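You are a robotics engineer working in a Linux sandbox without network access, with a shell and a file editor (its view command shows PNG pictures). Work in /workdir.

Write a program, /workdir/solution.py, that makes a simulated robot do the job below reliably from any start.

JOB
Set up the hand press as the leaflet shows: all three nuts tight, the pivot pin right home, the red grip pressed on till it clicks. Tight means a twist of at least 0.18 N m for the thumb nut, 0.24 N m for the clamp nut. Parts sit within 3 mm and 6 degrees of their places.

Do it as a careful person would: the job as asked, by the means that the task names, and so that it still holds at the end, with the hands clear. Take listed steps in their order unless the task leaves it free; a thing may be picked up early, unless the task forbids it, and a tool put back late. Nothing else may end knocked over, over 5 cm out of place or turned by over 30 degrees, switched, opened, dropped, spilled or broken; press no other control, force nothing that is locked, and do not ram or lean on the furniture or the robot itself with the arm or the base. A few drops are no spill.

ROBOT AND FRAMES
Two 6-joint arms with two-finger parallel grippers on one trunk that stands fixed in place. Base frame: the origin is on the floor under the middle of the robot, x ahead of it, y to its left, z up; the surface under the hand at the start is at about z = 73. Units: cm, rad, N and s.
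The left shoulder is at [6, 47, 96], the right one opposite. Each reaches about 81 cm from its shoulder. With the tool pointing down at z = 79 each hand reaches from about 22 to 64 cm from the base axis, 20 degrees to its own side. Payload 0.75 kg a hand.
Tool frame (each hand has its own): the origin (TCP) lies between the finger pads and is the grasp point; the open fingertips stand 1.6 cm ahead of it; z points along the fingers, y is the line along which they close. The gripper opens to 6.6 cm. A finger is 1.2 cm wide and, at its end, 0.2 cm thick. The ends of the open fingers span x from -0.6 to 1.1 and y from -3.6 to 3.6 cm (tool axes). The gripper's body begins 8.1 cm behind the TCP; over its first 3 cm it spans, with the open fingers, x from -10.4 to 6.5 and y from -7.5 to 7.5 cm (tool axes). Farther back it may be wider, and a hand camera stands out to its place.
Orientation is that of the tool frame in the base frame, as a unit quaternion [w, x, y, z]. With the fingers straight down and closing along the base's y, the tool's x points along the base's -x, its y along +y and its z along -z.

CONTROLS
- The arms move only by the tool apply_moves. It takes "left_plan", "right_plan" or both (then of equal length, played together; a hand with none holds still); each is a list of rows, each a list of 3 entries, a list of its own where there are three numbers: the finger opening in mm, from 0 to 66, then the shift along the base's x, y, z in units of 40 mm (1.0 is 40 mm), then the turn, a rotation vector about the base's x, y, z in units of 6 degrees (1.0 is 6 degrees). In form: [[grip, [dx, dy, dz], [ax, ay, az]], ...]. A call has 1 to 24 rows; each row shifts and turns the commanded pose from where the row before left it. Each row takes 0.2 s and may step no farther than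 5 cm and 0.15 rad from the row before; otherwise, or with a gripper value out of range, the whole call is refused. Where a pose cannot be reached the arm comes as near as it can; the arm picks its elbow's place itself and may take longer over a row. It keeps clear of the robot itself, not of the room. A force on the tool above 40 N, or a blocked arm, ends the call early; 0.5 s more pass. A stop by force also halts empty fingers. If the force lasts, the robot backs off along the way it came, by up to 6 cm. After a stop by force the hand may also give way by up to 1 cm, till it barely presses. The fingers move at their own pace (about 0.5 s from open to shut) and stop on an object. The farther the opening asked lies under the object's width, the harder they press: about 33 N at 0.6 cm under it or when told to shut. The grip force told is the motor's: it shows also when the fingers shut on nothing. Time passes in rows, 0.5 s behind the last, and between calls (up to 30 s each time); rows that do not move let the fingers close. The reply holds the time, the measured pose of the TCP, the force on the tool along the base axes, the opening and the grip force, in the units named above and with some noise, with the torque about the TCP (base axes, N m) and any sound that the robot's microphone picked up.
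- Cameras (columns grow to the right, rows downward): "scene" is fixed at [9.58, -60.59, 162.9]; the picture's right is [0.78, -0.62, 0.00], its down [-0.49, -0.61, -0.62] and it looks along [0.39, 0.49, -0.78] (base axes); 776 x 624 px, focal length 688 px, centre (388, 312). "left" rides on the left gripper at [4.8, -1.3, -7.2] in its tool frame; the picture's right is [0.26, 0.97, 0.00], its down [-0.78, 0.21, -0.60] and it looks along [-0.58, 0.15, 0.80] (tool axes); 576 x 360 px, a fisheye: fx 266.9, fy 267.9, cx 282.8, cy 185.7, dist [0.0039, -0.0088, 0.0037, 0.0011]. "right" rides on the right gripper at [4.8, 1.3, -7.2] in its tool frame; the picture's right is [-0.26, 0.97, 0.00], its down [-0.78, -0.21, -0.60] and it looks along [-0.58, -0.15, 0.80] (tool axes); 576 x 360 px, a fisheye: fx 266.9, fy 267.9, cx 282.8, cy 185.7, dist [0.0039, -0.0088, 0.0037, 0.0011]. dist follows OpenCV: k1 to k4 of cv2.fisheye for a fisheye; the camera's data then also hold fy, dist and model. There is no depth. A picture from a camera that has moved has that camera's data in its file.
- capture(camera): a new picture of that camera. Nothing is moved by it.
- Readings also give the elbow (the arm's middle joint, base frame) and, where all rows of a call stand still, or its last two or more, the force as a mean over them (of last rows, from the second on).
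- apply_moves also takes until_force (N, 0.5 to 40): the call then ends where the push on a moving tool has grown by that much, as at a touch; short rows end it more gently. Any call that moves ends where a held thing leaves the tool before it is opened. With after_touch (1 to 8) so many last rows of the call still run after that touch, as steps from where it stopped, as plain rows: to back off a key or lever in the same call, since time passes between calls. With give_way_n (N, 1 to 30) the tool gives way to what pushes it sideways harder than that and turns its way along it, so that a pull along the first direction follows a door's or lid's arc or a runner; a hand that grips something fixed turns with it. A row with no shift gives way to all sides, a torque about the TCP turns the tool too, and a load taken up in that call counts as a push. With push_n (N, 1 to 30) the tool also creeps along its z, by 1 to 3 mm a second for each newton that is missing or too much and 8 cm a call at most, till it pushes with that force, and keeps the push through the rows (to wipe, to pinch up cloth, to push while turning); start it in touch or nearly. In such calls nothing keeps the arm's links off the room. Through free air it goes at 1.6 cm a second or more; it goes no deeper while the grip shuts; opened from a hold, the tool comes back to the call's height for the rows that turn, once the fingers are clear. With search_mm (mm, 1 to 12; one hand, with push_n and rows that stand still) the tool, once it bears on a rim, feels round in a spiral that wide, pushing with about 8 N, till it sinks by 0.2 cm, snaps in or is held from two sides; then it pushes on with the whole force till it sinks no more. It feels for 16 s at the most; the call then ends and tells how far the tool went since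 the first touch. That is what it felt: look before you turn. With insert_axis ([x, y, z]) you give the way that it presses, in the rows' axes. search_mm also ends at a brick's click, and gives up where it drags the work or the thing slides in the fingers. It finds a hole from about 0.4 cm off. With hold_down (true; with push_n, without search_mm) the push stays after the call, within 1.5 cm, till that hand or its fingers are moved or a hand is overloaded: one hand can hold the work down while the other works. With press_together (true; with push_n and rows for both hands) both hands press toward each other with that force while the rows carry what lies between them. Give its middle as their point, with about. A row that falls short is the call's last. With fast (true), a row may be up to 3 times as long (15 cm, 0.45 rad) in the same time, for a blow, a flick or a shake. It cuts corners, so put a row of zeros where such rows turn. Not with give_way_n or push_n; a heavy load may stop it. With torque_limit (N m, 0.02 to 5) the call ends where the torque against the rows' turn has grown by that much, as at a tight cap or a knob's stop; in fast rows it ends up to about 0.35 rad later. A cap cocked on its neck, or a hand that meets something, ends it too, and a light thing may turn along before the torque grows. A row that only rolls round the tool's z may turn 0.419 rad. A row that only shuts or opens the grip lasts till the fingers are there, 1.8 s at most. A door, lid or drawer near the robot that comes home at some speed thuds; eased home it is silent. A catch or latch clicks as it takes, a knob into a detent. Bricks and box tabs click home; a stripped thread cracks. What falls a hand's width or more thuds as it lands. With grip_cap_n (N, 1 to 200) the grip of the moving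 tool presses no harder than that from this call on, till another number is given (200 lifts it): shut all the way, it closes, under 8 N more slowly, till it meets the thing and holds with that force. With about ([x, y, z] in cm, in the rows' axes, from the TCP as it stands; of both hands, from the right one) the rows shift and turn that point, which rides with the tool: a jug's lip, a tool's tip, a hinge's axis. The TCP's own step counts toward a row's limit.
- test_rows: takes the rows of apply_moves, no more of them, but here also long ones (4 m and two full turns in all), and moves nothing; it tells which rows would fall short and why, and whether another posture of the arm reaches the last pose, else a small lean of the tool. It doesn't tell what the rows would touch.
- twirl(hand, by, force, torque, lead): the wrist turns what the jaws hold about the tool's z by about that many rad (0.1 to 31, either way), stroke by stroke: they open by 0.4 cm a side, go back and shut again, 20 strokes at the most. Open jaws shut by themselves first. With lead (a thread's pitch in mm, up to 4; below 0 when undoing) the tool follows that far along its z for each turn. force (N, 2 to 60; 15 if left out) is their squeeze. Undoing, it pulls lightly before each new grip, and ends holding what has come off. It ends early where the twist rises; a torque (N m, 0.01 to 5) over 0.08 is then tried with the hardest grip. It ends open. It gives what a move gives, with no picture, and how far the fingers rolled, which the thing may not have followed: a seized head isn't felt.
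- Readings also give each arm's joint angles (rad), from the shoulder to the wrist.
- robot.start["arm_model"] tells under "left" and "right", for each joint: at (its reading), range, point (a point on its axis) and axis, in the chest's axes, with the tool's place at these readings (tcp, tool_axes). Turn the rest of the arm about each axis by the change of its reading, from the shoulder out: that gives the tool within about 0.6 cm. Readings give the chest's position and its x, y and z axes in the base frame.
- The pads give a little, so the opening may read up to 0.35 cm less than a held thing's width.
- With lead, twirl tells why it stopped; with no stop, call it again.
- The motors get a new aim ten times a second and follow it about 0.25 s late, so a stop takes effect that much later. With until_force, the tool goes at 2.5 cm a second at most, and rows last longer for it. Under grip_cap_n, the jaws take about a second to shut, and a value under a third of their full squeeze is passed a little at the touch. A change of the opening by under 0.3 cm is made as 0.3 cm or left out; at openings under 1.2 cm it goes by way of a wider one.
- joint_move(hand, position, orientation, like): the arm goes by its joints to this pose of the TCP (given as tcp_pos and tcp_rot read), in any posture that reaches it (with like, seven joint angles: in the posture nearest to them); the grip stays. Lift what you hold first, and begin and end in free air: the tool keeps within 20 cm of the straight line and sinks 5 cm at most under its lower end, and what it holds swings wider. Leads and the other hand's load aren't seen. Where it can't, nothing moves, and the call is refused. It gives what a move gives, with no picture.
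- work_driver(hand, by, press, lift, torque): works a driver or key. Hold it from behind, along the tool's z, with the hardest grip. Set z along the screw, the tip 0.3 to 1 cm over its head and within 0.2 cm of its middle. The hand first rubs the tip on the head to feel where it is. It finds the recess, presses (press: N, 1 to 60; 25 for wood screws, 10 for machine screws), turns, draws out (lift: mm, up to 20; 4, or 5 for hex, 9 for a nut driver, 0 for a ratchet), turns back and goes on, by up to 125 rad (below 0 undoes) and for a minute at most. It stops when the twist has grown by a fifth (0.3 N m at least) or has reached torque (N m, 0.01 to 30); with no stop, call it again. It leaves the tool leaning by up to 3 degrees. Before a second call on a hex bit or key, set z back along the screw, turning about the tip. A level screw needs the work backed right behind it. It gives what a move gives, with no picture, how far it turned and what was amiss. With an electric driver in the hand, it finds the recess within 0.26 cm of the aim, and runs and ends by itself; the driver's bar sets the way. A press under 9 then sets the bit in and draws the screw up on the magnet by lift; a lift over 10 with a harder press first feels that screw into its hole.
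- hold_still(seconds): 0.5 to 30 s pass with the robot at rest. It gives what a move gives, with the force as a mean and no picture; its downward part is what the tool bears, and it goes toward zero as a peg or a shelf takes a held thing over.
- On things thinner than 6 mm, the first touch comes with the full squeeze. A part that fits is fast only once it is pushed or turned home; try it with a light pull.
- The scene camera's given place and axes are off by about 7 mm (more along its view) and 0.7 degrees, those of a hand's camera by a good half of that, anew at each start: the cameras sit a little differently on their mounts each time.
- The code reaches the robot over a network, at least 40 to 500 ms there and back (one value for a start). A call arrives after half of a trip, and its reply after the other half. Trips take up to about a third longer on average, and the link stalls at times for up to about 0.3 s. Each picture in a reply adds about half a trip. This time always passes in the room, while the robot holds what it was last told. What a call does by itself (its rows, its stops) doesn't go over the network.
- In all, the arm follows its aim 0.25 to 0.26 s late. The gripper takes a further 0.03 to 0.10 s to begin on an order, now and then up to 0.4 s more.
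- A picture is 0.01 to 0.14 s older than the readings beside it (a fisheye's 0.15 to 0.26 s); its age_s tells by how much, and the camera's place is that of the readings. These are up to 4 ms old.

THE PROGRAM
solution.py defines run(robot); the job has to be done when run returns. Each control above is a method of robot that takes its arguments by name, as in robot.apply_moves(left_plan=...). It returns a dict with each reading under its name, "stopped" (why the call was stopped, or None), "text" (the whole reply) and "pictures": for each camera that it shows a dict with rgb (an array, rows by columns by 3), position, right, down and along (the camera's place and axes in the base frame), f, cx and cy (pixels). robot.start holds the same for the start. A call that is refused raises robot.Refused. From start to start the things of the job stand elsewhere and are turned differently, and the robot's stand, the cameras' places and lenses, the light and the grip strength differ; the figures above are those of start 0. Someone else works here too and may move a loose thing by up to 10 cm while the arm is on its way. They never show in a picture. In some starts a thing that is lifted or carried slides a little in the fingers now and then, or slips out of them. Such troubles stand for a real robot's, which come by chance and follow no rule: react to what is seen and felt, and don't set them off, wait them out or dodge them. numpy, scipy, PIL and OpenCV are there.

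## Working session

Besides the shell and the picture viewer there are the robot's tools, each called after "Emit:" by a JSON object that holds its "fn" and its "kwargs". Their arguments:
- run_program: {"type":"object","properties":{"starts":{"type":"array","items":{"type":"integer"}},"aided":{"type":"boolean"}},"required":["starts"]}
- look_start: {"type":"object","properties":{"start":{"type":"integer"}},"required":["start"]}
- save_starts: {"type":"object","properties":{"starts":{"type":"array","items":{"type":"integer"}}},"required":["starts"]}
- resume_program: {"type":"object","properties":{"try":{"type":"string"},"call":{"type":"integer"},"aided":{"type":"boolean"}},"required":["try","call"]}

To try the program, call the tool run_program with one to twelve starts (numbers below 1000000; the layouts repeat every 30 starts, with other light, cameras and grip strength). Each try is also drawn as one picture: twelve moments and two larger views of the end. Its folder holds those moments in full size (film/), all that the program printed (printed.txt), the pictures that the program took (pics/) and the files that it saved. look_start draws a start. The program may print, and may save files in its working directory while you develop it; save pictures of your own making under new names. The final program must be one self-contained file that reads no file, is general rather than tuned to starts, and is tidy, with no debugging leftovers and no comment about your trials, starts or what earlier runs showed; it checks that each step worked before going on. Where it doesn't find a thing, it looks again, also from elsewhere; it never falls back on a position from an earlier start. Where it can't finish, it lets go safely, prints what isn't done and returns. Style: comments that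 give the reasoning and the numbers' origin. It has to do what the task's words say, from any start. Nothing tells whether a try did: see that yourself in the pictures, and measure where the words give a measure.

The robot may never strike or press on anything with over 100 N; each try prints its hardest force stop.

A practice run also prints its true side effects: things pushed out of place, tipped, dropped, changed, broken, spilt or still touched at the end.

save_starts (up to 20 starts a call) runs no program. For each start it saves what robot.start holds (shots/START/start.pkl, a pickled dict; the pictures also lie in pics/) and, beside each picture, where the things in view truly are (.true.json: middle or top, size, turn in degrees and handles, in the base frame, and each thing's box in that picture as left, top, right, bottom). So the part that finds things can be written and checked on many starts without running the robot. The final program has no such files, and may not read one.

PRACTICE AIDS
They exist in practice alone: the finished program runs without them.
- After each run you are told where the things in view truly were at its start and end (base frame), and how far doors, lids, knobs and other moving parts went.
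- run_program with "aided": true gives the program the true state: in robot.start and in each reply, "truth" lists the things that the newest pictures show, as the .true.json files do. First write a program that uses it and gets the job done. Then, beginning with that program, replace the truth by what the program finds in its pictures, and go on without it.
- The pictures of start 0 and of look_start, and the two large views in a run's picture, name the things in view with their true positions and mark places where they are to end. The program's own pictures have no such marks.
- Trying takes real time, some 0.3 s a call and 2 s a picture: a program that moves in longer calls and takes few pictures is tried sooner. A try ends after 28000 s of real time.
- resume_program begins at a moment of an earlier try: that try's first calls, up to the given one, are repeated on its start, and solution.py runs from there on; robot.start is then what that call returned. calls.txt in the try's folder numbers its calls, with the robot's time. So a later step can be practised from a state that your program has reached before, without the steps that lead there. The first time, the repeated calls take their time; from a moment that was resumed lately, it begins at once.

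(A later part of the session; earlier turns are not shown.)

```bash
cd /workdir; wc -l src/*; cat dev/mode.py; nproc
```

```text
   100 src/a_math.py
    38 src/b_kin.py
   115 src/c_solid.py
    49 src/d_parts.py
   224 src/e_vision.py
   307 src/f_arm.py
   208 src/g_world.py
   150 src/h_eyes.py
   136 src/i_part.py
   233 src/i_seek.py
   341 src/j_hands.py
    96 src/k_fit.py
   133 src/l_nuts.py
    95 src/m_job.py
  2225 total
WALL=62;Job.TRIES=4;Job.screw_on=Job.fit
def choose(c,S): return [s for s in S if 'again' not in s[0]]
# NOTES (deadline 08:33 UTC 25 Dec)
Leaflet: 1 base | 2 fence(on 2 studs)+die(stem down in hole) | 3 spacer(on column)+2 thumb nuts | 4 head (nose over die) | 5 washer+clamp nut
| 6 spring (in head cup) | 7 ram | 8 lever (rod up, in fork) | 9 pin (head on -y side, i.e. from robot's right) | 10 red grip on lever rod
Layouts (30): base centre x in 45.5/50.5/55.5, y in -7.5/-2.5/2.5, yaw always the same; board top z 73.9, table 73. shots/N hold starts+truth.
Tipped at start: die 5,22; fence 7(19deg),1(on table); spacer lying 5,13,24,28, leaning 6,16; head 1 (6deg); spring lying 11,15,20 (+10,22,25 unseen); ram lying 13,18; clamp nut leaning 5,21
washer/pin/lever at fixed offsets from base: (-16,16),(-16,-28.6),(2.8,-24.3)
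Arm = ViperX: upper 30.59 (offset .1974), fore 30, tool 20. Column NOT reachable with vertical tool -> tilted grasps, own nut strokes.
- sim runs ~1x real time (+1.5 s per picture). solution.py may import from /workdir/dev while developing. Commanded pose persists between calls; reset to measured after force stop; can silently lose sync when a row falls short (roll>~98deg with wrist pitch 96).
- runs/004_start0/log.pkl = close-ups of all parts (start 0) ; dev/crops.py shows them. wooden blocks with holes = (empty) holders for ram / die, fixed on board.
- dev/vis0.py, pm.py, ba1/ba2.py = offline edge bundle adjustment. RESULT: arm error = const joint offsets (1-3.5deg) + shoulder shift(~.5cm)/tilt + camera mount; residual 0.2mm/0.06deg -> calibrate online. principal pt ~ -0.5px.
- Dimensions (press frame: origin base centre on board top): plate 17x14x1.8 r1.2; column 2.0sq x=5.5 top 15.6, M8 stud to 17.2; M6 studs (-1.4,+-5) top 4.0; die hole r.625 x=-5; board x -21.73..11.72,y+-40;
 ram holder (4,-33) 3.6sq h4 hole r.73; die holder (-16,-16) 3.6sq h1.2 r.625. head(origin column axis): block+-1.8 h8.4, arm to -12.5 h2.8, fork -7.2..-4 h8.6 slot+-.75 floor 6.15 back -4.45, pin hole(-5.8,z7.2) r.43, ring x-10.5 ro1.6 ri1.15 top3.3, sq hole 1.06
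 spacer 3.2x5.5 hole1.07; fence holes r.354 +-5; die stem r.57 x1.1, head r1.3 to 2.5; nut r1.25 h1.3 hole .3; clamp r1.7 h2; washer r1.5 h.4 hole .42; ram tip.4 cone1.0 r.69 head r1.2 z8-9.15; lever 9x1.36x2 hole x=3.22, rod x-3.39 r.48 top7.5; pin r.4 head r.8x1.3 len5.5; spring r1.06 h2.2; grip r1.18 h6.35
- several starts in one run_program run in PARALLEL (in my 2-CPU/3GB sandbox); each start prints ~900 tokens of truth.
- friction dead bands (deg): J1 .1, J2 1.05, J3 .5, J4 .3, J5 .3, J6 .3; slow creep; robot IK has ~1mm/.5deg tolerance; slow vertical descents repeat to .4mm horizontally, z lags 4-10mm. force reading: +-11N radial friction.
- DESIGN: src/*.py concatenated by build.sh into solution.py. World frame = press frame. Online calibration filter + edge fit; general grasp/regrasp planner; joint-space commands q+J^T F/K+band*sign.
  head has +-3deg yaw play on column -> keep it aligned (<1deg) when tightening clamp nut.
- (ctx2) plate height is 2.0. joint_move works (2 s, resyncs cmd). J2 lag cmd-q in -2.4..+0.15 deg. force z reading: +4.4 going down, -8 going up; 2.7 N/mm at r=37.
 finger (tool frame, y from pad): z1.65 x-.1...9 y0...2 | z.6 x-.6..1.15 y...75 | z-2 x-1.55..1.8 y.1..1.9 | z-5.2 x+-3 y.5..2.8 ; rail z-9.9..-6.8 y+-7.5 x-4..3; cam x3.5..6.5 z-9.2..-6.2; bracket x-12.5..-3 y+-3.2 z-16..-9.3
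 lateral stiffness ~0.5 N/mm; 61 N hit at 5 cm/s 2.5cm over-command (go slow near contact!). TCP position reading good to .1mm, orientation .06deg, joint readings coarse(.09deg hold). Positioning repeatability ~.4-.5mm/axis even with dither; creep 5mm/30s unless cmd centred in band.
 camera reading = TCP reading*MOUNT + constant base-frame offset (~1mm, per arm/start) -> running median. build.sh: src/*.py -> dev/core.py ; ./build.sh dev/x.py -> solution.py with x appended; ./build.sh final
2
```

```bash
cd /workdir; cat src/f_arm.py
```

```text
# ---------------------------------------------------------------- one arm

def loft(sections, spacing):
    """Points on the skin of a body with the cross sections [(z, x0, x1, y0, y1), ...]."""
    def spaced(a, b):
        return np.linspace(a, b, int(np.ceil(np.abs(b - a).max() / spacing)) + 1)

    sections, points = np.array(sections, float), []
    for z, x0, x1, y0, y1 in np.vstack([spaced(a, b) for a, b in zip(sections, sections[1:])]):
        points += [p for p in grid(spaced(x0, x1), spaced(y0, y1), [z])
                   if p[0] in (x0, x1) or p[1] in (y0, y1) or z in sections[[0, -1], 0]]
    return np.unique(points, axis=0)


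def hull_of(points):
    return np.unique(ConvexHull(points).equations.round(3), axis=0)


OPEN = 6.6
NARROW, WIDE = 1.1, 2.4     # how much wider than a part the fingers open, where they must and where they may
# The hand in its tool frame, from its outlines in pictures; a finger's y counts from its pad.
PAD = loft([(-1, -1.15, 1.5, 0, 0), (1.62, -0.15, 0.9, 0, 0)], 0.15)
FINGERTIP = loft([(-2, -1.65, 1.8, 0.3, 1.9), (0.45, -0.65, 1.15, 0, 0.8), (1.62, -0.15, 0.9, 0, 0.25)], 0.62)
FINGER_ROOT = loft([(-7, -2.4, 2.4, 0.6, 2.8), (-5.2, -3, 3, 0.6, 2.8), (-2, -1.65, 1.8, 0.3, 1.9)], 1.7)
PALM = [loft(sections, 1.9) for sections in (
    [(-10, -2.9, 2.3, -7.5, 7.5), (-7.1, -2.8, 2.3, -7.5, 7.5)],                                    # rail
    [(-9.3, 3.5, 5.3, -2.5, 2.5), (-8.2, 3.5, 6.5, -2.5, 2.5), (-7.1, 3.8, 5.7, -2.5, 2.5)],        # camera
    [(-13.8, -8.2, -5, -2.6, 2.6), (-11.6, -11.7, -5, -2.6, 2.6), (-9.4, -10.7, -5, -2.6, 2.6)],    # bracket
    [(-15, -3.6, 3, -3.5, 3.5), (-8.3, -4, 2.2, -3.3, 3.9)])]                                       # motor
PALM.append(loft([(-23, -3.5, 3.5, -3.5, 3.5), (-15, -3.5, 3.5, -3.5, 3.5)], 3.5))                  # wrist
CAMERA_MOUNTS = {"left": pose([4.838, -1.275, -7.23], rot([-0.5437, -0.4183, 1.2648])),
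                 "right": pose([4.838, 1.275, -7.23], rot([-0.4481, -0.5825, 1.7599]))}
FOREARM_POINTS = loft([(-3, -3.5, 3.5, -3.5, 3.5), (FOREARM, -3.5, 3.5, -3.5, 3.5)], 4)


def both_fingers(points, opening):
    return [(points + Y * opening / 2) * [1, side, 1] for side in (1, -1)]


class Arm:
    """Relates an arm's readings to where its hand truly is in the press's frame, and moves it.

    Joint angles q are always as the motors read them. The truth differs by 18 fixed errors: of
    the joints' zeros, the shoulder's place and the camera's mount. Each picture refines them.
    """
    # Within the joints' ranges the elbow stays bent and doesn't swing back, where a wall may be,
    # and the wrist stays clear of its flip at zero. Far parts need all of the shoulder's 70 degrees.
    LOWEST = np.array([-100, -15, 22, -172, 10, -172]) * DEG
    HIGHEST = np.array([100, 70, 160, 172, 115, 172]) * DEG
    # How large the fixed errors may be, and what they leave unexplained in one picture.
    SPREAD = np.diag([*np.array([1, 0.7, 0.7, 3, 3, 3, 0.3, 0.3, 2]) * DEG, 6, 6, 0.5,
                      *[0.3 * DEG] * 3, 0.4, 0.4, 0.4]) ** 2
    WOBBLE = np.diag([0.08 * DEG] * 3 + [0.04] * 3) ** 2
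    strength = 1050     # N cm; the shoulder lifts 1065 and stalls at 1155

    def __init__(self, robot, readings, side):
        self.robot, self.readings, self.side = robot, readings, side
        self.sign = 1 if side == "left" else -1
        self.stand = pose([6, 47 * self.sign, 96])
        self.lens = Lens(robot.start["pictures"][side])
        self.mount = CAMERA_MOUNTS[side]
        self.disagreements = []
        # Until it is seen, the press may be anywhere that both arms reach, on a board on the table.
        self.guess = shifted(self.stand, [-50, 0, -73 + TABLE])
        self.errors, self.covariance, self.sightings = np.zeros(18), self.SPREAD, []
        self.parked = np.array([-8 * self.sign, -11, 102, 0, 72, 0]) * DEG
        self.aim = self.planned = self.q
        self.rising, self.trim, self.adrift = np.zeros(6), np.zeros(6), True
        self.opening, self.load, self.in_hand = OPEN, None, None
        self.claimed = []       # joint angles that it is about to pass through

    def read(self, name):
        return np.array(self.readings[f"{self.side}_{name}"])

    def tcp_read(self):
        return pose(self.read("tcp_pos"), Rotation.from_quat(np.roll(self.read("tcp_rot"), -1)).as_matrix())

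    def capture(self):
        """A picture and the joint angles at which it was taken."""
        picture = self.robot.capture(camera=self.side)["pictures"][self.side]
        axes = rot(rotvec(np.transpose([picture[k] for k in ("right", "down", "along")])))
        tool = pose(picture["position"], axes) @ inv(self.mount)
        # Pictures and readings disagree on the tool's place by a steady millimetre or so.
        self.disagreements.append((self.tcp_read() - tool)[:3, 3])
        return picture["rgb"], inverse(inv(self.stand) @ shifted(tool, np.median(self.disagreements, axis=0)))

    @property
    def q(self):
        return inverse(inv(self.stand) @ self.tcp_read())   # the TCP is read more finely than the joints

    @property
    def width(self):
        return float(self.read("gripper_width"))

    @property
    def is_parked(self):
        return np.abs(self.q - self.parked).max() < 0.1

    @property
    def laden(self):
        return self.load is not None and self.load.shape is HEAD    # about 3.7 N; no other part weighs much

    @property
    def overstrained(self):
        return self.laden and self.strain(self.q, True) > 1

    @property
    def shoulder(self):
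        return nudged(self.guess, self.errors[6:12])

    def tool(self, q=None):
        return self.shoulder @ forward((self.q if q is None else q) + self.errors[:6])

    def solve(self, tool):
        return inverse(inv(self.shoulder) @ tool) - self.errors[:6]

    def reaches(self, q, spare=0.0):
        # Rolled far round, the hand's bracket meets the forearm unless the wrist is fairly straight.
        bracket = q[..., 4] + spare < np.interp(np.abs(q[..., 5]), [60 * DEG, 90 * DEG], [115 * DEG, 77 * DEG])
        return (q > self.LOWEST + spare).all(-1) & (q < self.HIGHEST - spare).all(-1) & bracket

    def strain(self, q, laden):
        """The weight on the shoulder, as a share of what its motor can lift. It can hold and lower more."""
        elbow, wrist, tool = links(q)
        levers = norm(np.stack([elbow, wrist, tool[..., :3, 3]], -2)[..., :2], axis=-1)
        return levers @ [8.2, 7.85, 4.3 + 3.7 * laden] / self.strength

    def camera(self, q, errors):
        return (nudged(self.guess, errors[..., 6:12]) @ forward(q + errors[..., :6])
                @ nudged(self.mount, errors[..., 12:]))

    def camera_slopes(self, qs):
        """For each of the joint angles, the camera's pose and its steps per unit of each error."""
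        trials = self.errors + 1e-5 * np.eye(19, 18, -1)
        cameras = self.camera(np.repeat(qs, 19, axis=0), np.tile(trials, (len(qs), 1)))
        steps = step_to(np.repeat(cameras[::19], 19, axis=0), cameras) / 1e-5
        return cameras[::19], steps.reshape(-1, 19, 6)[:, 1:].swapaxes(1, 2)

    def camera_doubt(self, q):
        J = self.camera_slopes([q])[1][0]
        return J @ self.covariance @ J.T + self.WOBBLE

    def learn(self, q, camera, information):
        """Fit the errors anew to all camera poses found so far; one that doesn't agree counts less."""
        self.sightings.append((q, camera, inv(inv(information) + self.WOBBLE)))
        qs, cameras, weights = map(np.array, zip(*self.sightings))
        for tolerance in (1e4, 100, 12, 12):
            expected, J = self.camera_slopes(qs)
            misses = step_to(expected, cameras)[..., None]
            pull = J.swapaxes(1, 2) @ weights / (1 + misses.swapaxes(1, 2) @ weights @ misses / tolerance)
            self.covariance = inv((pull @ J).sum(0) + inv(self.SPREAD))
            self.errors += self.covariance @ ((pull @ misses).sum(0)[:, 0] - inv(self.SPREAD) @ self.errors)

    def load_points(self):
        return None if self.load is None else place(self.in_hand, self.load.shape.points)

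    def fingers(self):
        return both_fingers(FINGERTIP, self.width) + both_fingers(FINGER_ROOT, self.width)

    def forearm(self, q):
        elbow, wrist, _ = links(q + self.errors[:6])
        return self.shoulder @ pose(elbow, turn_onto(Z, wrist - elbow))

    def bodies(self, q=None):
        q = self.q if q is None else q
        return [place(self.tool(q), b) for b in self.fingers() + PALM] + [place(self.forearm(q), FOREARM_POINTS)]

    def bulk(self):
        load = [place(self.tool(), self.load_points())] if self.load else []
        return np.vstack([body for q in (self.q, *self.claimed) for body in self.bodies(q)] + load)

    def leads(self, q, rising):
        """How far the motors' aim must lead the joints against friction and sag, as measured in free air."""
        reach = norm(links(q)[1][:2])
        down = np.array([-0.14, 0.15 - 0.0586 * reach, -0.8, -0.2, -0.2, -0.2])
        up = np.array([0.14, np.interp(reach, [40, 54, 58], [0, -0.4, -0.8]), 0.06, 0.16, 0.16, 0.16])
        if self.laden:
            sag = jacobian(forward, q)[5] * [0, 0.023, 0.01, 0.075, 0.075, 0.075]   # degrees per cm of lever
            down, up = down + sag - 0.35 * np.abs(sag), up + sag + 0.35 * np.abs(sag)
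        return (down + rising * (up - down)) * DEG

    def jump(self, q):
        """Go by the joints. Unlike rows, this tells the motors' aim outright and picks the posture."""
        aim = q + self.leads(q, 0.5)
        M = self.stand @ forward(aim)
        like = np.insert(q * [-self.sign, 1, 1, -self.sign, 1, -self.sign], 2, 0)
        self.readings.update(self.robot.joint_move(
            hand=self.side, position=M[:3, 3].tolist(), like=like.tolist(),
            orientation=np.roll(Rotation.from_matrix(M[:3, :3]).as_quat(), 1).tolist()))
        self.aim, self.planned, self.adrift = aim, q, False
        self.send([aim])

    def send(self, aims, **options):
        """Play joint aims as rows. Returns why the robot stopped early, or None."""
        aims = np.array(aims)
        for part in np.array_split(aims, -(-len(aims) // 24)):
            poses = forward(np.vstack([self.aim, part]))
            rows = [[10 * self.opening, (s[3:] / 4).tolist(), (s[:3] / (6 * DEG)).tolist()]
                    for s in step_to(poses[:-1], poses[1:])]
            self.readings.update(self.robot.apply_moves(**{self.side + "_plan": rows}, **options))
            self.aim = part[-1]
            if self.readings["stopped"] or "push_n" in options:
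                # The robot has now moved its aim to about where the hand is.
                self.aim, self.planned, self.adrift = self.q, self.q, True
                break
        if self.load and (self.width < 0.25 or "left the tool" in str(self.readings["stopped"])):
            lost, self.load = self.load, None
            lost.pose = self.tool() @ self.in_hand
            lost.lose()
            raise Setback(f"the {lost.name} slipped out")
        return self.readings["stopped"]

    def follow(self, path, rest=False):
        """Move through joint angles. Returns why the robot stopped early, or None.

        A joint creeps on toward the middle of its friction band; `rest` ends there, so that it stays.
        """
        aims, last = [self.aim], self.planned
        for q in path:
            moving = np.abs(q - last) > 0.015 * DEG
            self.rising, last = np.where(moving, q > last, self.rising), np.where(moving, q, last)
            aims.append(q + self.trim + self.leads(q, self.rising))
        self.planned = path[-1]
        if rest:
            self.rising = np.full(6, 0.5)
            aims += [aims[-1]] * 2 + [self.planned + self.trim + self.leads(self.planned, self.rising)] * 2
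        return self.send(spaced_out(aims, 4.8, 0.145))

    def grip(self, opening, force=200):
        self.opening = opening
        self.send([self.aim] * 2, grip_cap_n=force)

    def glide(self, goal, pace=0.5, **options):
        """Move the tool in a straight line, by `pace` a row."""
        start = self.tool(self.planned)
        step = step_to(start, goal)
        count = int(max(norm(step[3:]) / pace, norm(step[:3]) / 0.08)) + 1
        return self.follow(self.solve(nudged(start, np.outer(np.arange(1, count + 1) / count, step))), **options)

    def withdraw(self, goal, way, pace=1.0):
        """Glide to the goal, and on along `way` by as much as friction has held the hand back."""
        stopped = self.glide(goal, pace)
        for _ in range(4):
            lag = (goal - self.tool())[:3, 3] @ way
            if lag > 0.4 and not stopped:
                stopped = self.glide(shifted(self.tool(self.planned), min(lag, 1.5) * way), pace)

    def steer(self, goal, way, tolerance):
        """Trim the aim toward the line that leads to the goal along `way`. True if the hand is on it.

        Within about 1.5 mm the hand doesn't answer its aim, and then it moves in jerks, so the
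        trim changes in small steps. What counts is the load's front end.
        """
        front = self.in_hand if self.load else np.eye(4)
        turn, shift = step_to(self.tool() @ front, goal @ front).reshape(2, 3)
        aside, askew = shift - (shift @ way) * way, norm(turn) > 0.45 * DEG + tolerance / 12
        shift = unit(aside) * np.clip(0.7 * norm(aside), 0.04, 0.3) * (norm(aside) > 0.6 * tolerance)
        step = np.r_[0.5 * turn * askew, shift * [1, 1, 2]]     # the band is much the widest in height
        self.trim += self.solve(nudged(self.tool(self.planned) @ front, step) @ inv(front)) - self.planned
        return norm(aside) < tolerance and not askew

    def feed(self, goal, way, mouth, tolerance, force=4.0):
        """Go on along `way`, step by step. Returns how far short of the goal the hand got stuck.

        From `mouth` short of the goal the hand may touch, and by then it has to be on the line.
        Friction alone stalls it too, so it counts as stuck only once it also presses `force` harder.
        """
        def state():
            return np.array([(goal - self.tool(q))[:3, 3] @ way for q in (self.q, self.planned)]
                            + [self.read("wrist_force") @ way])

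        on_line = shifted(goal, -state()[1] * way)
        if np.abs(self.solve(on_line) - self.planned).max() > 0.05 * DEG:
            self.glide(on_line)
        at_last_advance, pauses = state(), 0
        while True:
            left, aimed, _ = state()
            if left < at_last_advance[0] - 0.08:
                at_last_advance = state()
            _, urged, pressed = at_last_advance - state()
            enough = force + 10 * (left > mouth + 0.15)
            stuck = urged > 0.3 and pressed > enough or urged > 0.3 * enough or left - aimed > 3
            if left < 0.06 or stuck or pauses > 16:
                return left
            if left < mouth - 0.15 or self.steer(goal, way, tolerance * (1 + pauses / 16)) or left > mouth + 0.45:
                aimed -= min(np.clip(0.5 * abs(left - mouth), 0.2, 0.8), max(left, 0.12))
            else:
                pauses += 1
            if self.glide(shifted(goal, -aimed * way), pace=0.41):
                raise Setback("the hand met something")

    def push(self, way, force, rows=3, **options):
        """Let the robot press along `way`, which has another direction in its own readings."""
        axis = unit(step_to(forward(self.q), forward(self.solve(shifted(self.tool(), 0.5 * way))))[3:])
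        return self.send([self.aim] * rows, push_n=force, insert_axis=axis.tolist(), **options)


def spaced_out(corners, shift, turn):
    """Joint angles after the first of `corners` and through the rest, in bounded steps of the tool."""
    path = []
    for a, b in zip(corners, corners[1:]):
        poses = forward(np.linspace(a, b, 9))
        steps = step_to(poses[:-1], poses[1:])
        count = int(8 * max(norm(steps[:, 3:], axis=1).max() / shift, norm(steps[:, :3], axis=1).max() / turn,
                            np.abs(b - a).max() / 8 / 0.2)) + 1
        path += list(np.linspace(a, b, count + 1)[1:])
```

```bash
cd /workdir; cat src/j_hands.py
```

```text
# ---------------------------------------------------------------- choosing grips

@dataclasses.dataclass
class Carry:
    """One arm's way of taking a part from `start` to `end`, which may be its final place.

    To get at the part, the hand may have to be turned by `skew` from square, or open by only `gape`.
    """
    arm: Arm
    grasp: np.ndarray
    width: float
    start: np.ndarray
    end: np.ndarray
    final: bool
    skew: float = 0.0
    gape: float = NARROW


def twist(tools, skew):
    """The turn by `skew` about the upright line between the pads."""
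    pads = place(tools, [Part.PAD_MIDDLE, 0, Part.BITES[1]])
    return pose(pads, about(Z, skew)) @ pose(-pads)


class Planner(Finder):
    LIFT = 3 * Z
    LEEWAYS = [(0, NARROW), (0, 0.5), *itertools.product(np.array([12, -12, 24, -24, 36, -36]) * DEG, (1.4, 2.2, 3.2))]

    def holds(self, arm, part, poses, grasps, widths, shift, skew=0.0, gape=NARROW):
        """The merit of each of the grasps (columns) at each pose (rows), and the best of the part's turns.

        The hand must be clear there, and the arm must also reach the pose moved by `shift`.
        All poses have the same side up, so the first tells which grasps come from above.
        """
        in_part = part.symmetries[:, None] @ grasps
        rising = poses[0, 2, :3] @ in_part[..., :3, :3]
        slope = np.abs(rising[..., 1])
        from_above = (rising[..., 2] < 0.1) & (slope < np.minimum(slope.min() + 0.15 + 0.25 * (not part.round), 0.5))
        merit = np.full((len(poses), *from_above.shape), -np.inf, np.float32)
        at = np.argwhere(np.broadcast_to(from_above & (widths + gape < OPEN + 0.01), merit.shape))
        for batch in np.array_split(at, len(at) // 2000 + 1) if len(at) else []:
            tools = poses[batch[:, 0]] @ in_part[batch[:, 1], batch[:, 2]]
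            tools = twist(tools, skew) @ tools
            q, away, width = arm.solve(tools), arm.solve(shifted(tools, shift)), widths[batch[:, 2]]
            good = arm.reaches(q, 0.5 * DEG) & arm.reaches(away, DEG)
            for side in (1, -1) if skew else ():
                fingers = inv(poses[0]) @ tools[good] @ pose(np.outer(width[good] + gape, Y * side / 2))
                good[good] = part.shape.distance(place(fingers, FINGERTIP * [1, side, 1])).min(1) > 0.3
            good[good] = self.clear(arm, q[good], 0.05 if gape < NARROW else 0.2, width[good] + gape, [part], alone=True)
            roomy = self.clear(arm, q[good], 0.2, width[good] + WIDE, [part], alone=True, beside=0.6)
            easy = sum(0.15 * arm.reaches(end[good], spare * DEG) for end in (q, away) for spare in (6, 14))
            # With a nearly straight elbow the hand is hard to steer and its force is read falsely.
            easy -= np.interp(np.minimum(q, away)[good, 2] / DEG, [22, 36, 55], [2, 0.6, 0])
            strain = arm.strain(q[good], part.shape is HEAD)
            easy -= 4 * np.maximum(strain - 0.93, 0) + 3 * (strain > 1) * (shift is self.LIFT)
            merit[tuple(batch[good].T)] = 0.5 * roomy + easy - 0.5 * tools[good, 2, 2] - 0.05 * np.abs(q[good, 5])
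        return merit.max(1), merit.argmax(1)

    def rate(self, part, poses, shift, worth=None, leeway=()):
        """Merits and turns by pose, arm and grasp; with `worth` only for grasps that have any."""
        merit = np.full((len(poses), 2, len(part.grasps)), -np.inf, np.float32)
        turn = np.zeros(merit.shape, np.int16)
        for a, arm in enumerate(self.arms):
            g = np.arange(len(part.grasps)) if worth is None else np.flatnonzero(worth[a] > -np.inf)
            if len(g) and len(poses):
                merit[:, a, g], turn[:, a, g] = self.holds(arm, part, poses, part.grasps[g], part.widths[g], shift, *leeway)
        return merit + np.float32(part.merits if worth is None else worth), turn

    def picks(self, part):
        """Merits and turns for lifting the part as it lies, with the least leeway that has a few; else None."""
        for leeway in self.LEEWAYS:
            (merit,), (turn,) = self.rate(part, part.pose[None], self.LIFT, leeway=leeway)
            if np.isfinite(merit).sum() > 1:
                return np.where(merit > merit.max() - 2.5, merit, -np.inf), turn, leeway

    def free_spots(self, part, shun=None):
        """For each side that it rests on safely, poses in which the part could wait on the board."""
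        for rest in part.rests[1:2] if part.shape in (RAM, PIN) else part.rests:    # these would topple off their tips
            yaws = part.yaws(rest, 15)
            spots = grid(np.arange(-18, 9, 2), np.arange(-34, 35, 2), yaws)
            if shun is not None:
                spots = spots[norm((spots - shun)[:, :2], axis=1) > 14 + part.shape.radius]    # the hand's length
            spots = random.permutation(spots)[:3000]
            poses = pose(spots * [1, 1, 0], about(Z, spots[:, 2])) @ rest
            points = place(poses, part.shape.points) * [1, 1, 0]
            inside = outside(BOARD.solids[0].hull[:-2], points).max(1) < -1
            elbow_room = sum(self.relief([part]).room(points, margin) > -0.1 for margin in (2.0, 4.0)) * inside
            yield poses[np.argsort(-elbow_room, kind="stable")[:min(np.count_nonzero(elbow_room), 40 + 15 * len(yaws))]]

    def above(self, arm, tool, load, opening=None, alone=False):
        """Joint angles for the lowest pose straight over `tool` that leaves room to travel, or None."""
        q = arm.solve(shifted(tool, np.outer(np.arange(0, 18, 0.5), Z)))
        q = q[np.minimum.accumulate(arm.reaches(q, -DEG) | (np.arange(len(q)) < 3))]
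        for margin in (self.TRAVEL_ROOM, 1.0):
            free = self.clear(arm, q, margin, opening, load=load, alone=alone)
            if free.any():
                return q[free][0]

    def plan(self, part, final=True, shun=None):
        """The next carry: to the part's place if an arm can do that, else to where a new grip is taken."""
        def best(poses, merit, turn, final):
            for a, arm in enumerate(self.arms if part.shape is HEAD else []):
                # Too weak to lift it, the shoulder can only take it where it needn't rise.
                i, g = np.nonzero(merit[:, a] > -np.inf)
                before = arm.solve(part.pose @ part.grasps[g])
                after = arm.solve(shifted(poses[i], (2.5 + final * part.standoff) * Z) @ part.grasps[g])
                merit[i, a, g] -= np.where((arm.strain(before, True) > 1) & (after[:, 1] < before[:, 1] + DEG), np.inf, 0)
            for i, a, g in np.argwhere(merit > -np.inf)[np.argsort(-merit[merit > -np.inf])[:300]]:
                arm, grasp, opening = self.arms[a], part.grasps[g], min(OPEN, part.widths[g] + max(WIDE, leeway[1]))
                start, end = part.pose @ part.symmetries[first_turn[a, g]], poses[i] @ part.symmetries[turn[i, a, g]]
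                rooms = [self.above(arm, twist(start @ grasp, leeway[0]) @ start @ grasp, None, opening, True)]
                with self.in_thought():
                    part.pose = end
                    rooms.append(self.above(arm, end @ grasp, None, opening, True))
                    part.pose, before = GONE, shifted(end, -final * part.standoff * part.way)
                    rooms.append(self.above(arm, before @ grasp, place(inv(grasp), part.shape.points), opening, True))
                if all(q is not None for q in rooms):
                    return Carry(arm, grasp, part.widths[g], start, end, final, *leeway)

        first, first_turn, leeway = self.picks(part) or (None,) * 3
        if leeway is None:
            raise NoWay(f"no hand can get at the {part.name}")
        with self.in_thought():
            for earlier in self.parts[:self.parts.index(part)]:
                earlier.pose = earlier.pose if earlier.fitted else earlier.goal
            last, turn = self.rate(part, part.short_of([part.slide]), (part.slide - part.standoff) * part.way)
        last[last < last.max() - 1.0] = -np.inf     # rather a new grip than a poor one
        carry = final and not leeway[0] and best(part.goal[None], first + last - part.merits, turn, True)
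        if carry:
            return carry
        spots, onward = [poses for poses in self.free_spots(part, shun) if len(poses)], last[0]
        for _ in range(2):
            useful = []
            for poses in spots:
                # Gripped askew, a part may or may not swing square, so it keeps its side up.
                allowed = not leeway[0] or angle((part.pose @ part.symmetries)[:, 2, :3], poses[0, 2, :3]).min() < 0.6
                worth = self.rate(part, poses, self.LIFT, onward)[0].max((1, 2))
                poses, worth = poses[worth > -np.inf], worth[worth > -np.inf]
                merit, turn = self.rate(part, poses, self.LIFT, first)
                carry = allowed and best(poses, merit + worth[:, None, None], turn, False)
                if carry:
                    return carry
                useful.append(self.rate(part, poses[:12], self.LIFT)[0])
            onward = np.concatenate([last, *useful]).max(0)
        raise NoWay(f"there is no way to bring the {part.name} to its place")


# ---------------------------------------------------------------- picking up and setting down

class Hands(Planner):
    def hover(self, arm, tool):
        q = self.above(arm, tool, arm.load_points())
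        if q is None:
            raise NoWay("no room above the place")
        self.travel(arm, q)

    def close_on(self, part, carry):
        arm, part.pose = carry.arm, carry.start
        self.park(self.other(arm))
        tool = twist(part.pose @ carry.grasp, carry.skew) @ part.pose @ carry.grasp
        roomy = self.clear(arm, arm.solve(tool)[None], 0.2, carry.width + WIDE, [part], beside=0.6)[0]
        arm.opening = min(OPEN, carry.width + max(WIDE * roomy, carry.gape))
        self.hover(arm, tool)
        self.confirm(part, self.look(arm))
        squared = twist(part.pose @ carry.grasp, carry.skew) @ part.pose
        # The fingers may touch from where their tips pass the part's top.
        mouth = place(squared, part.shape.vertices)[:, 2].max() - place(squared @ carry.grasp, FINGERTIP)[:, 2].min()
        if arm.feed(squared @ carry.grasp, -Z, 0.8 if roomy else mouth, 0.12) < 0.5:
            arm.grip(0)
        if not (arm.opening == 0 and -0.45 < arm.width - carry.width < 0.45 + 3 * abs(carry.skew)):
            arm.grip(min(OPEN, max(arm.width, carry.width) + carry.gape))
            if not part.fitted:
                part.lose()
            raise Setback(f"the {part.name} isn't between the fingers")
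        arm.in_hand = inv(arm.tool()) @ squared
        arm.in_hand = shifted(arm.in_hand, -Y * (arm.in_hand @ carry.grasp)[1, 3])     # the fingers centre it
        if carry.final:     # of the part's like turns, name the one that will lie as its goal does
            arm.in_hand = arm.in_hand @ inv(carry.end) @ part.goal
        if part in self.parts:
            arm.load, part.fitted = part, False

    def plan_slide(self, part, start, end):
        """A carry for sliding a part straight from one pose to another, or None."""
        (merit,), (turn,) = self.rate(part, end[None], (start - end)[:3, 3])
        merit = self.rate(part, start[None], self.LIFT, merit)[0][0]
        for a, g in np.argwhere(merit > -np.inf)[np.argsort(-merit[merit > -np.inf])[:100]]:
            like = part.symmetries[turn[a, g]]
            if self.above(self.arms[a], start @ like @ part.grasps[g], None, OPEN, True) is not None:
                return Carry(self.arms[a], part.grasps[g], part.widths[g], start @ like, end @ like, part in self.parts)

    def take_hold(self, part):
        """Grip a part that stands short of home, to push it on."""
        carry = self.plan_slide(part, part.short_of(part.misfit(part.pose)[0]), part.goal)
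        if not carry:
            raise NoWay(f"no hand can get at the {part.name}")
        self.close_on(part, carry)
        return carry.arm

    def fetch(self, part):
        """Get the part into a hand, in a grip with which it can be fitted. Returns that arm."""
        for _ in range(6):
            if part.pose is None:
                raise Setback(f"the {part.name} is not to be seen")
            if not self.picks(part):
                self.make_way(part)
                continue
            carry = self.plan(part)
            self.carry_out(part, carry)
            if carry.final:
                return carry.arm
        raise Setback(f"there is no good grip on the {part.name}")

    def carry_out(self, part, carry):
        arm = carry.arm
        self.close_on(part, carry)
        height = arm.tool()[2, 3]
        self.rise(arm)
        if arm.adrift and arm.tool()[2, 3] < height + 0.5:
            arm.strength *= 0.97 if arm.laden else 1
            self.release(arm)
            raise Setback(f"the {part.name} doesn't come up")
        if not carry.final:
            self.set_down(arm, carry.end)

    def make_way(self, part):
        """Move what keeps the hands from a part: another loose part, or else the base while it is bare."""
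        loose = [other for other in self.present([part, self.leaflet, *self.landmarks]) if not other.fitted]
        for other in sorted(loose, key=lambda other: norm(other.centre - part.centre))[:4]:
            with self.in_thought():
                other.pose = GONE
                helps = self.picks(part)
            if helps and self.picks(other):
                return self.carry_out(other, self.plan(other, final=False, shun=part.centre))
        around = self.relief([self.base, self.posts])
        for length, bearing in grid([4, 7, 10], np.arange(90, 271, 22.5) * DEG) if not self.parts[0].fitted else []:
            way = shifted(self.base.pose, np.outer(np.linspace(0.1, 1, 10), about(Z, bearing) @ X * length))
            if around.room(place(way, BASE.pieces[:, 0]), 1.0).min() > -0.1:
                with self.in_thought():
                    self.move(self.base, way[-3])       # it may stop a little short
                    helps = self.picks(part)
                if helps and self.plan_slide(self.posts, self.base.pose, way[-1]):
                    return self.drag_base(way[-1])
        raise NoWay(f"no hand can get at the {part.name}")

    def drag_base(self, M):
        carry = self.plan_slide(self.posts, self.base.pose, M)
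        if not carry:
            raise NoWay("no hand can get at the column")
        self.close_on(self.posts, carry)
        arm = carry.arm
        arm.withdraw(M @ inv(arm.in_hand), unit((M - self.base.pose)[:3, 3]), pace=0.4)
        self.move(self.base, levelled(arm.tool() @ arm.in_hand))
        arm.glide(arm.tool(), rest=True)    # take the tension out before letting go
        arm.grip(carry.width + WIDE)
        self.rise(arm)
        self.base_doubt = planar_doubt(5, 0.7)
        self.close_ups(BASE, self.base.pose)

    def lay_out(self):
        """While the base is bare, bring out the parts that no hand would get at when their turn comes."""
        def awkward(part):
            with self.in_thought():
                self.move(self.base, np.eye(4))
                for earlier in self.parts[:self.parts.index(part)]:
                    earlier.pose = earlier.goal
                return not self.picks(part)

        self.take_stock()
        for part, _ in itertools.product(self.parts, range(3)):
            if awkward(part):
                self.carry_out(part, self.plan(part, final=False)) if self.picks(part) else self.make_way(part)
        for _ in range(2):
            if norm(step_to(self.base.pose, np.eye(4)) * [0, 0, 12, 1, 1, 0]) > 1.5:
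                self.drag_base(np.eye(4))

    def set_down(self, arm, M):
        part = arm.load
        self.hover(arm, M @ inv(arm.in_hand))
        arm.feed(shifted(M @ inv(arm.in_hand), -0.4 * Z), -Z, 1.2, 0.2)
        self.release(arm)
        part.pose = M
        self.rise(arm)
        self.check(part)

    def put_aside(self, arm):
        part = arm.load
        self.park(self.other(arm))
        for poses in self.free_spots(part):
            merit, turn = self.holds(arm, part, poses, inv(arm.in_hand)[None], np.array([arm.width]), self.LIFT)
            if np.isfinite(merit).any():
                return self.set_down(arm, poses[merit.argmax()] @ part.symmetries[turn.flat[merit.argmax()]])
        raise Setback(f"there is no place to put the {part.name} down")

    def rise(self, arm):
        """Up till there is room to travel: straight, or by the elbow where the shoulder is too weak."""
        heights = np.arange(1, 20, 0.5)
        tools = shifted(arm.tool(), np.outer(heights, Z))
        if arm.overstrained:
            swung = arm.tool(arm.q - np.outer(heights / FOREARM, np.eye(6)[2]))
            tools = shifted(arm.tool(), place(swung - arm.tool(), -WRIST_TO_TCP * Z))
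        for margin in (self.TRAVEL_ROOM, 1.0):
            free = self.clear(arm, arm.solve(tools), margin, load=arm.load_points())
            if free.any():
                return arm.glide(tools[free][0]) if arm.overstrained else arm.withdraw(tools[free][0], Z)

    def release(self, arm):
        part = arm.load
        part.pose, arm.load = arm.tool() @ arm.in_hand, None
        arm.grip(min(OPEN, arm.width + NARROW + 0.2))

    def confirm(self, part, view):
        """A last check that nobody has moved the part, if the camera faces it."""
        M, evidence = self.refit(part, [view], planar_doubt(3, 0.25))
        if evidence.expected > 15 and not part.fitted:
            if evidence.support > 0.45:
                part.pose = M
            elif norm(part.centre - part.last_seen) > 0.4:      # else it was missed here once, and was there after all
                part.lose()
                raise Setback(f"the {part.name} is no longer where it was")

    def refit_hosts(self, part, views):
        """The head has some play on the column, and so has the lever in the head."""
        if part.host in self.parts:
            self.refit_hosts(part.host, views)
            M, evidence = self.fit_part(part.host, part.host.pose, views, planar_doubt(1, 0.1))
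            if evidence.support > 0.45:
                self.move(part.host, M)

    def measure_load(self, arm):
        """Fit the held part and its host to a picture from each hand, so that the arm's own errors cancel."""
        part, views = arm.load, [self.look(self.other(arm)), self.look(arm)]
        self.refit_hosts(part, views)
        # Between the pads a part can slide, and above all swivel.
        tool, swivel = views[1].tool, np.array([1.5, 10, 1.5]) * DEG * part.plainness
        spread = (carried_over(place(part.pose, part.shape.centre) - tool[:3, 3]) @ np.kron(np.eye(2), tool[:3, :3])
                  * [*swivel, 0.4, 0.15, 0.4])
        M, evidence = self.refit(part, views, spread @ spread.T)
        if evidence.support < 0.4:
            raise Setback(f"the {part.name} has shifted in the fingers")
        part.pose, arm.in_hand = M, inv(tool) @ M
        return views, evidence
```

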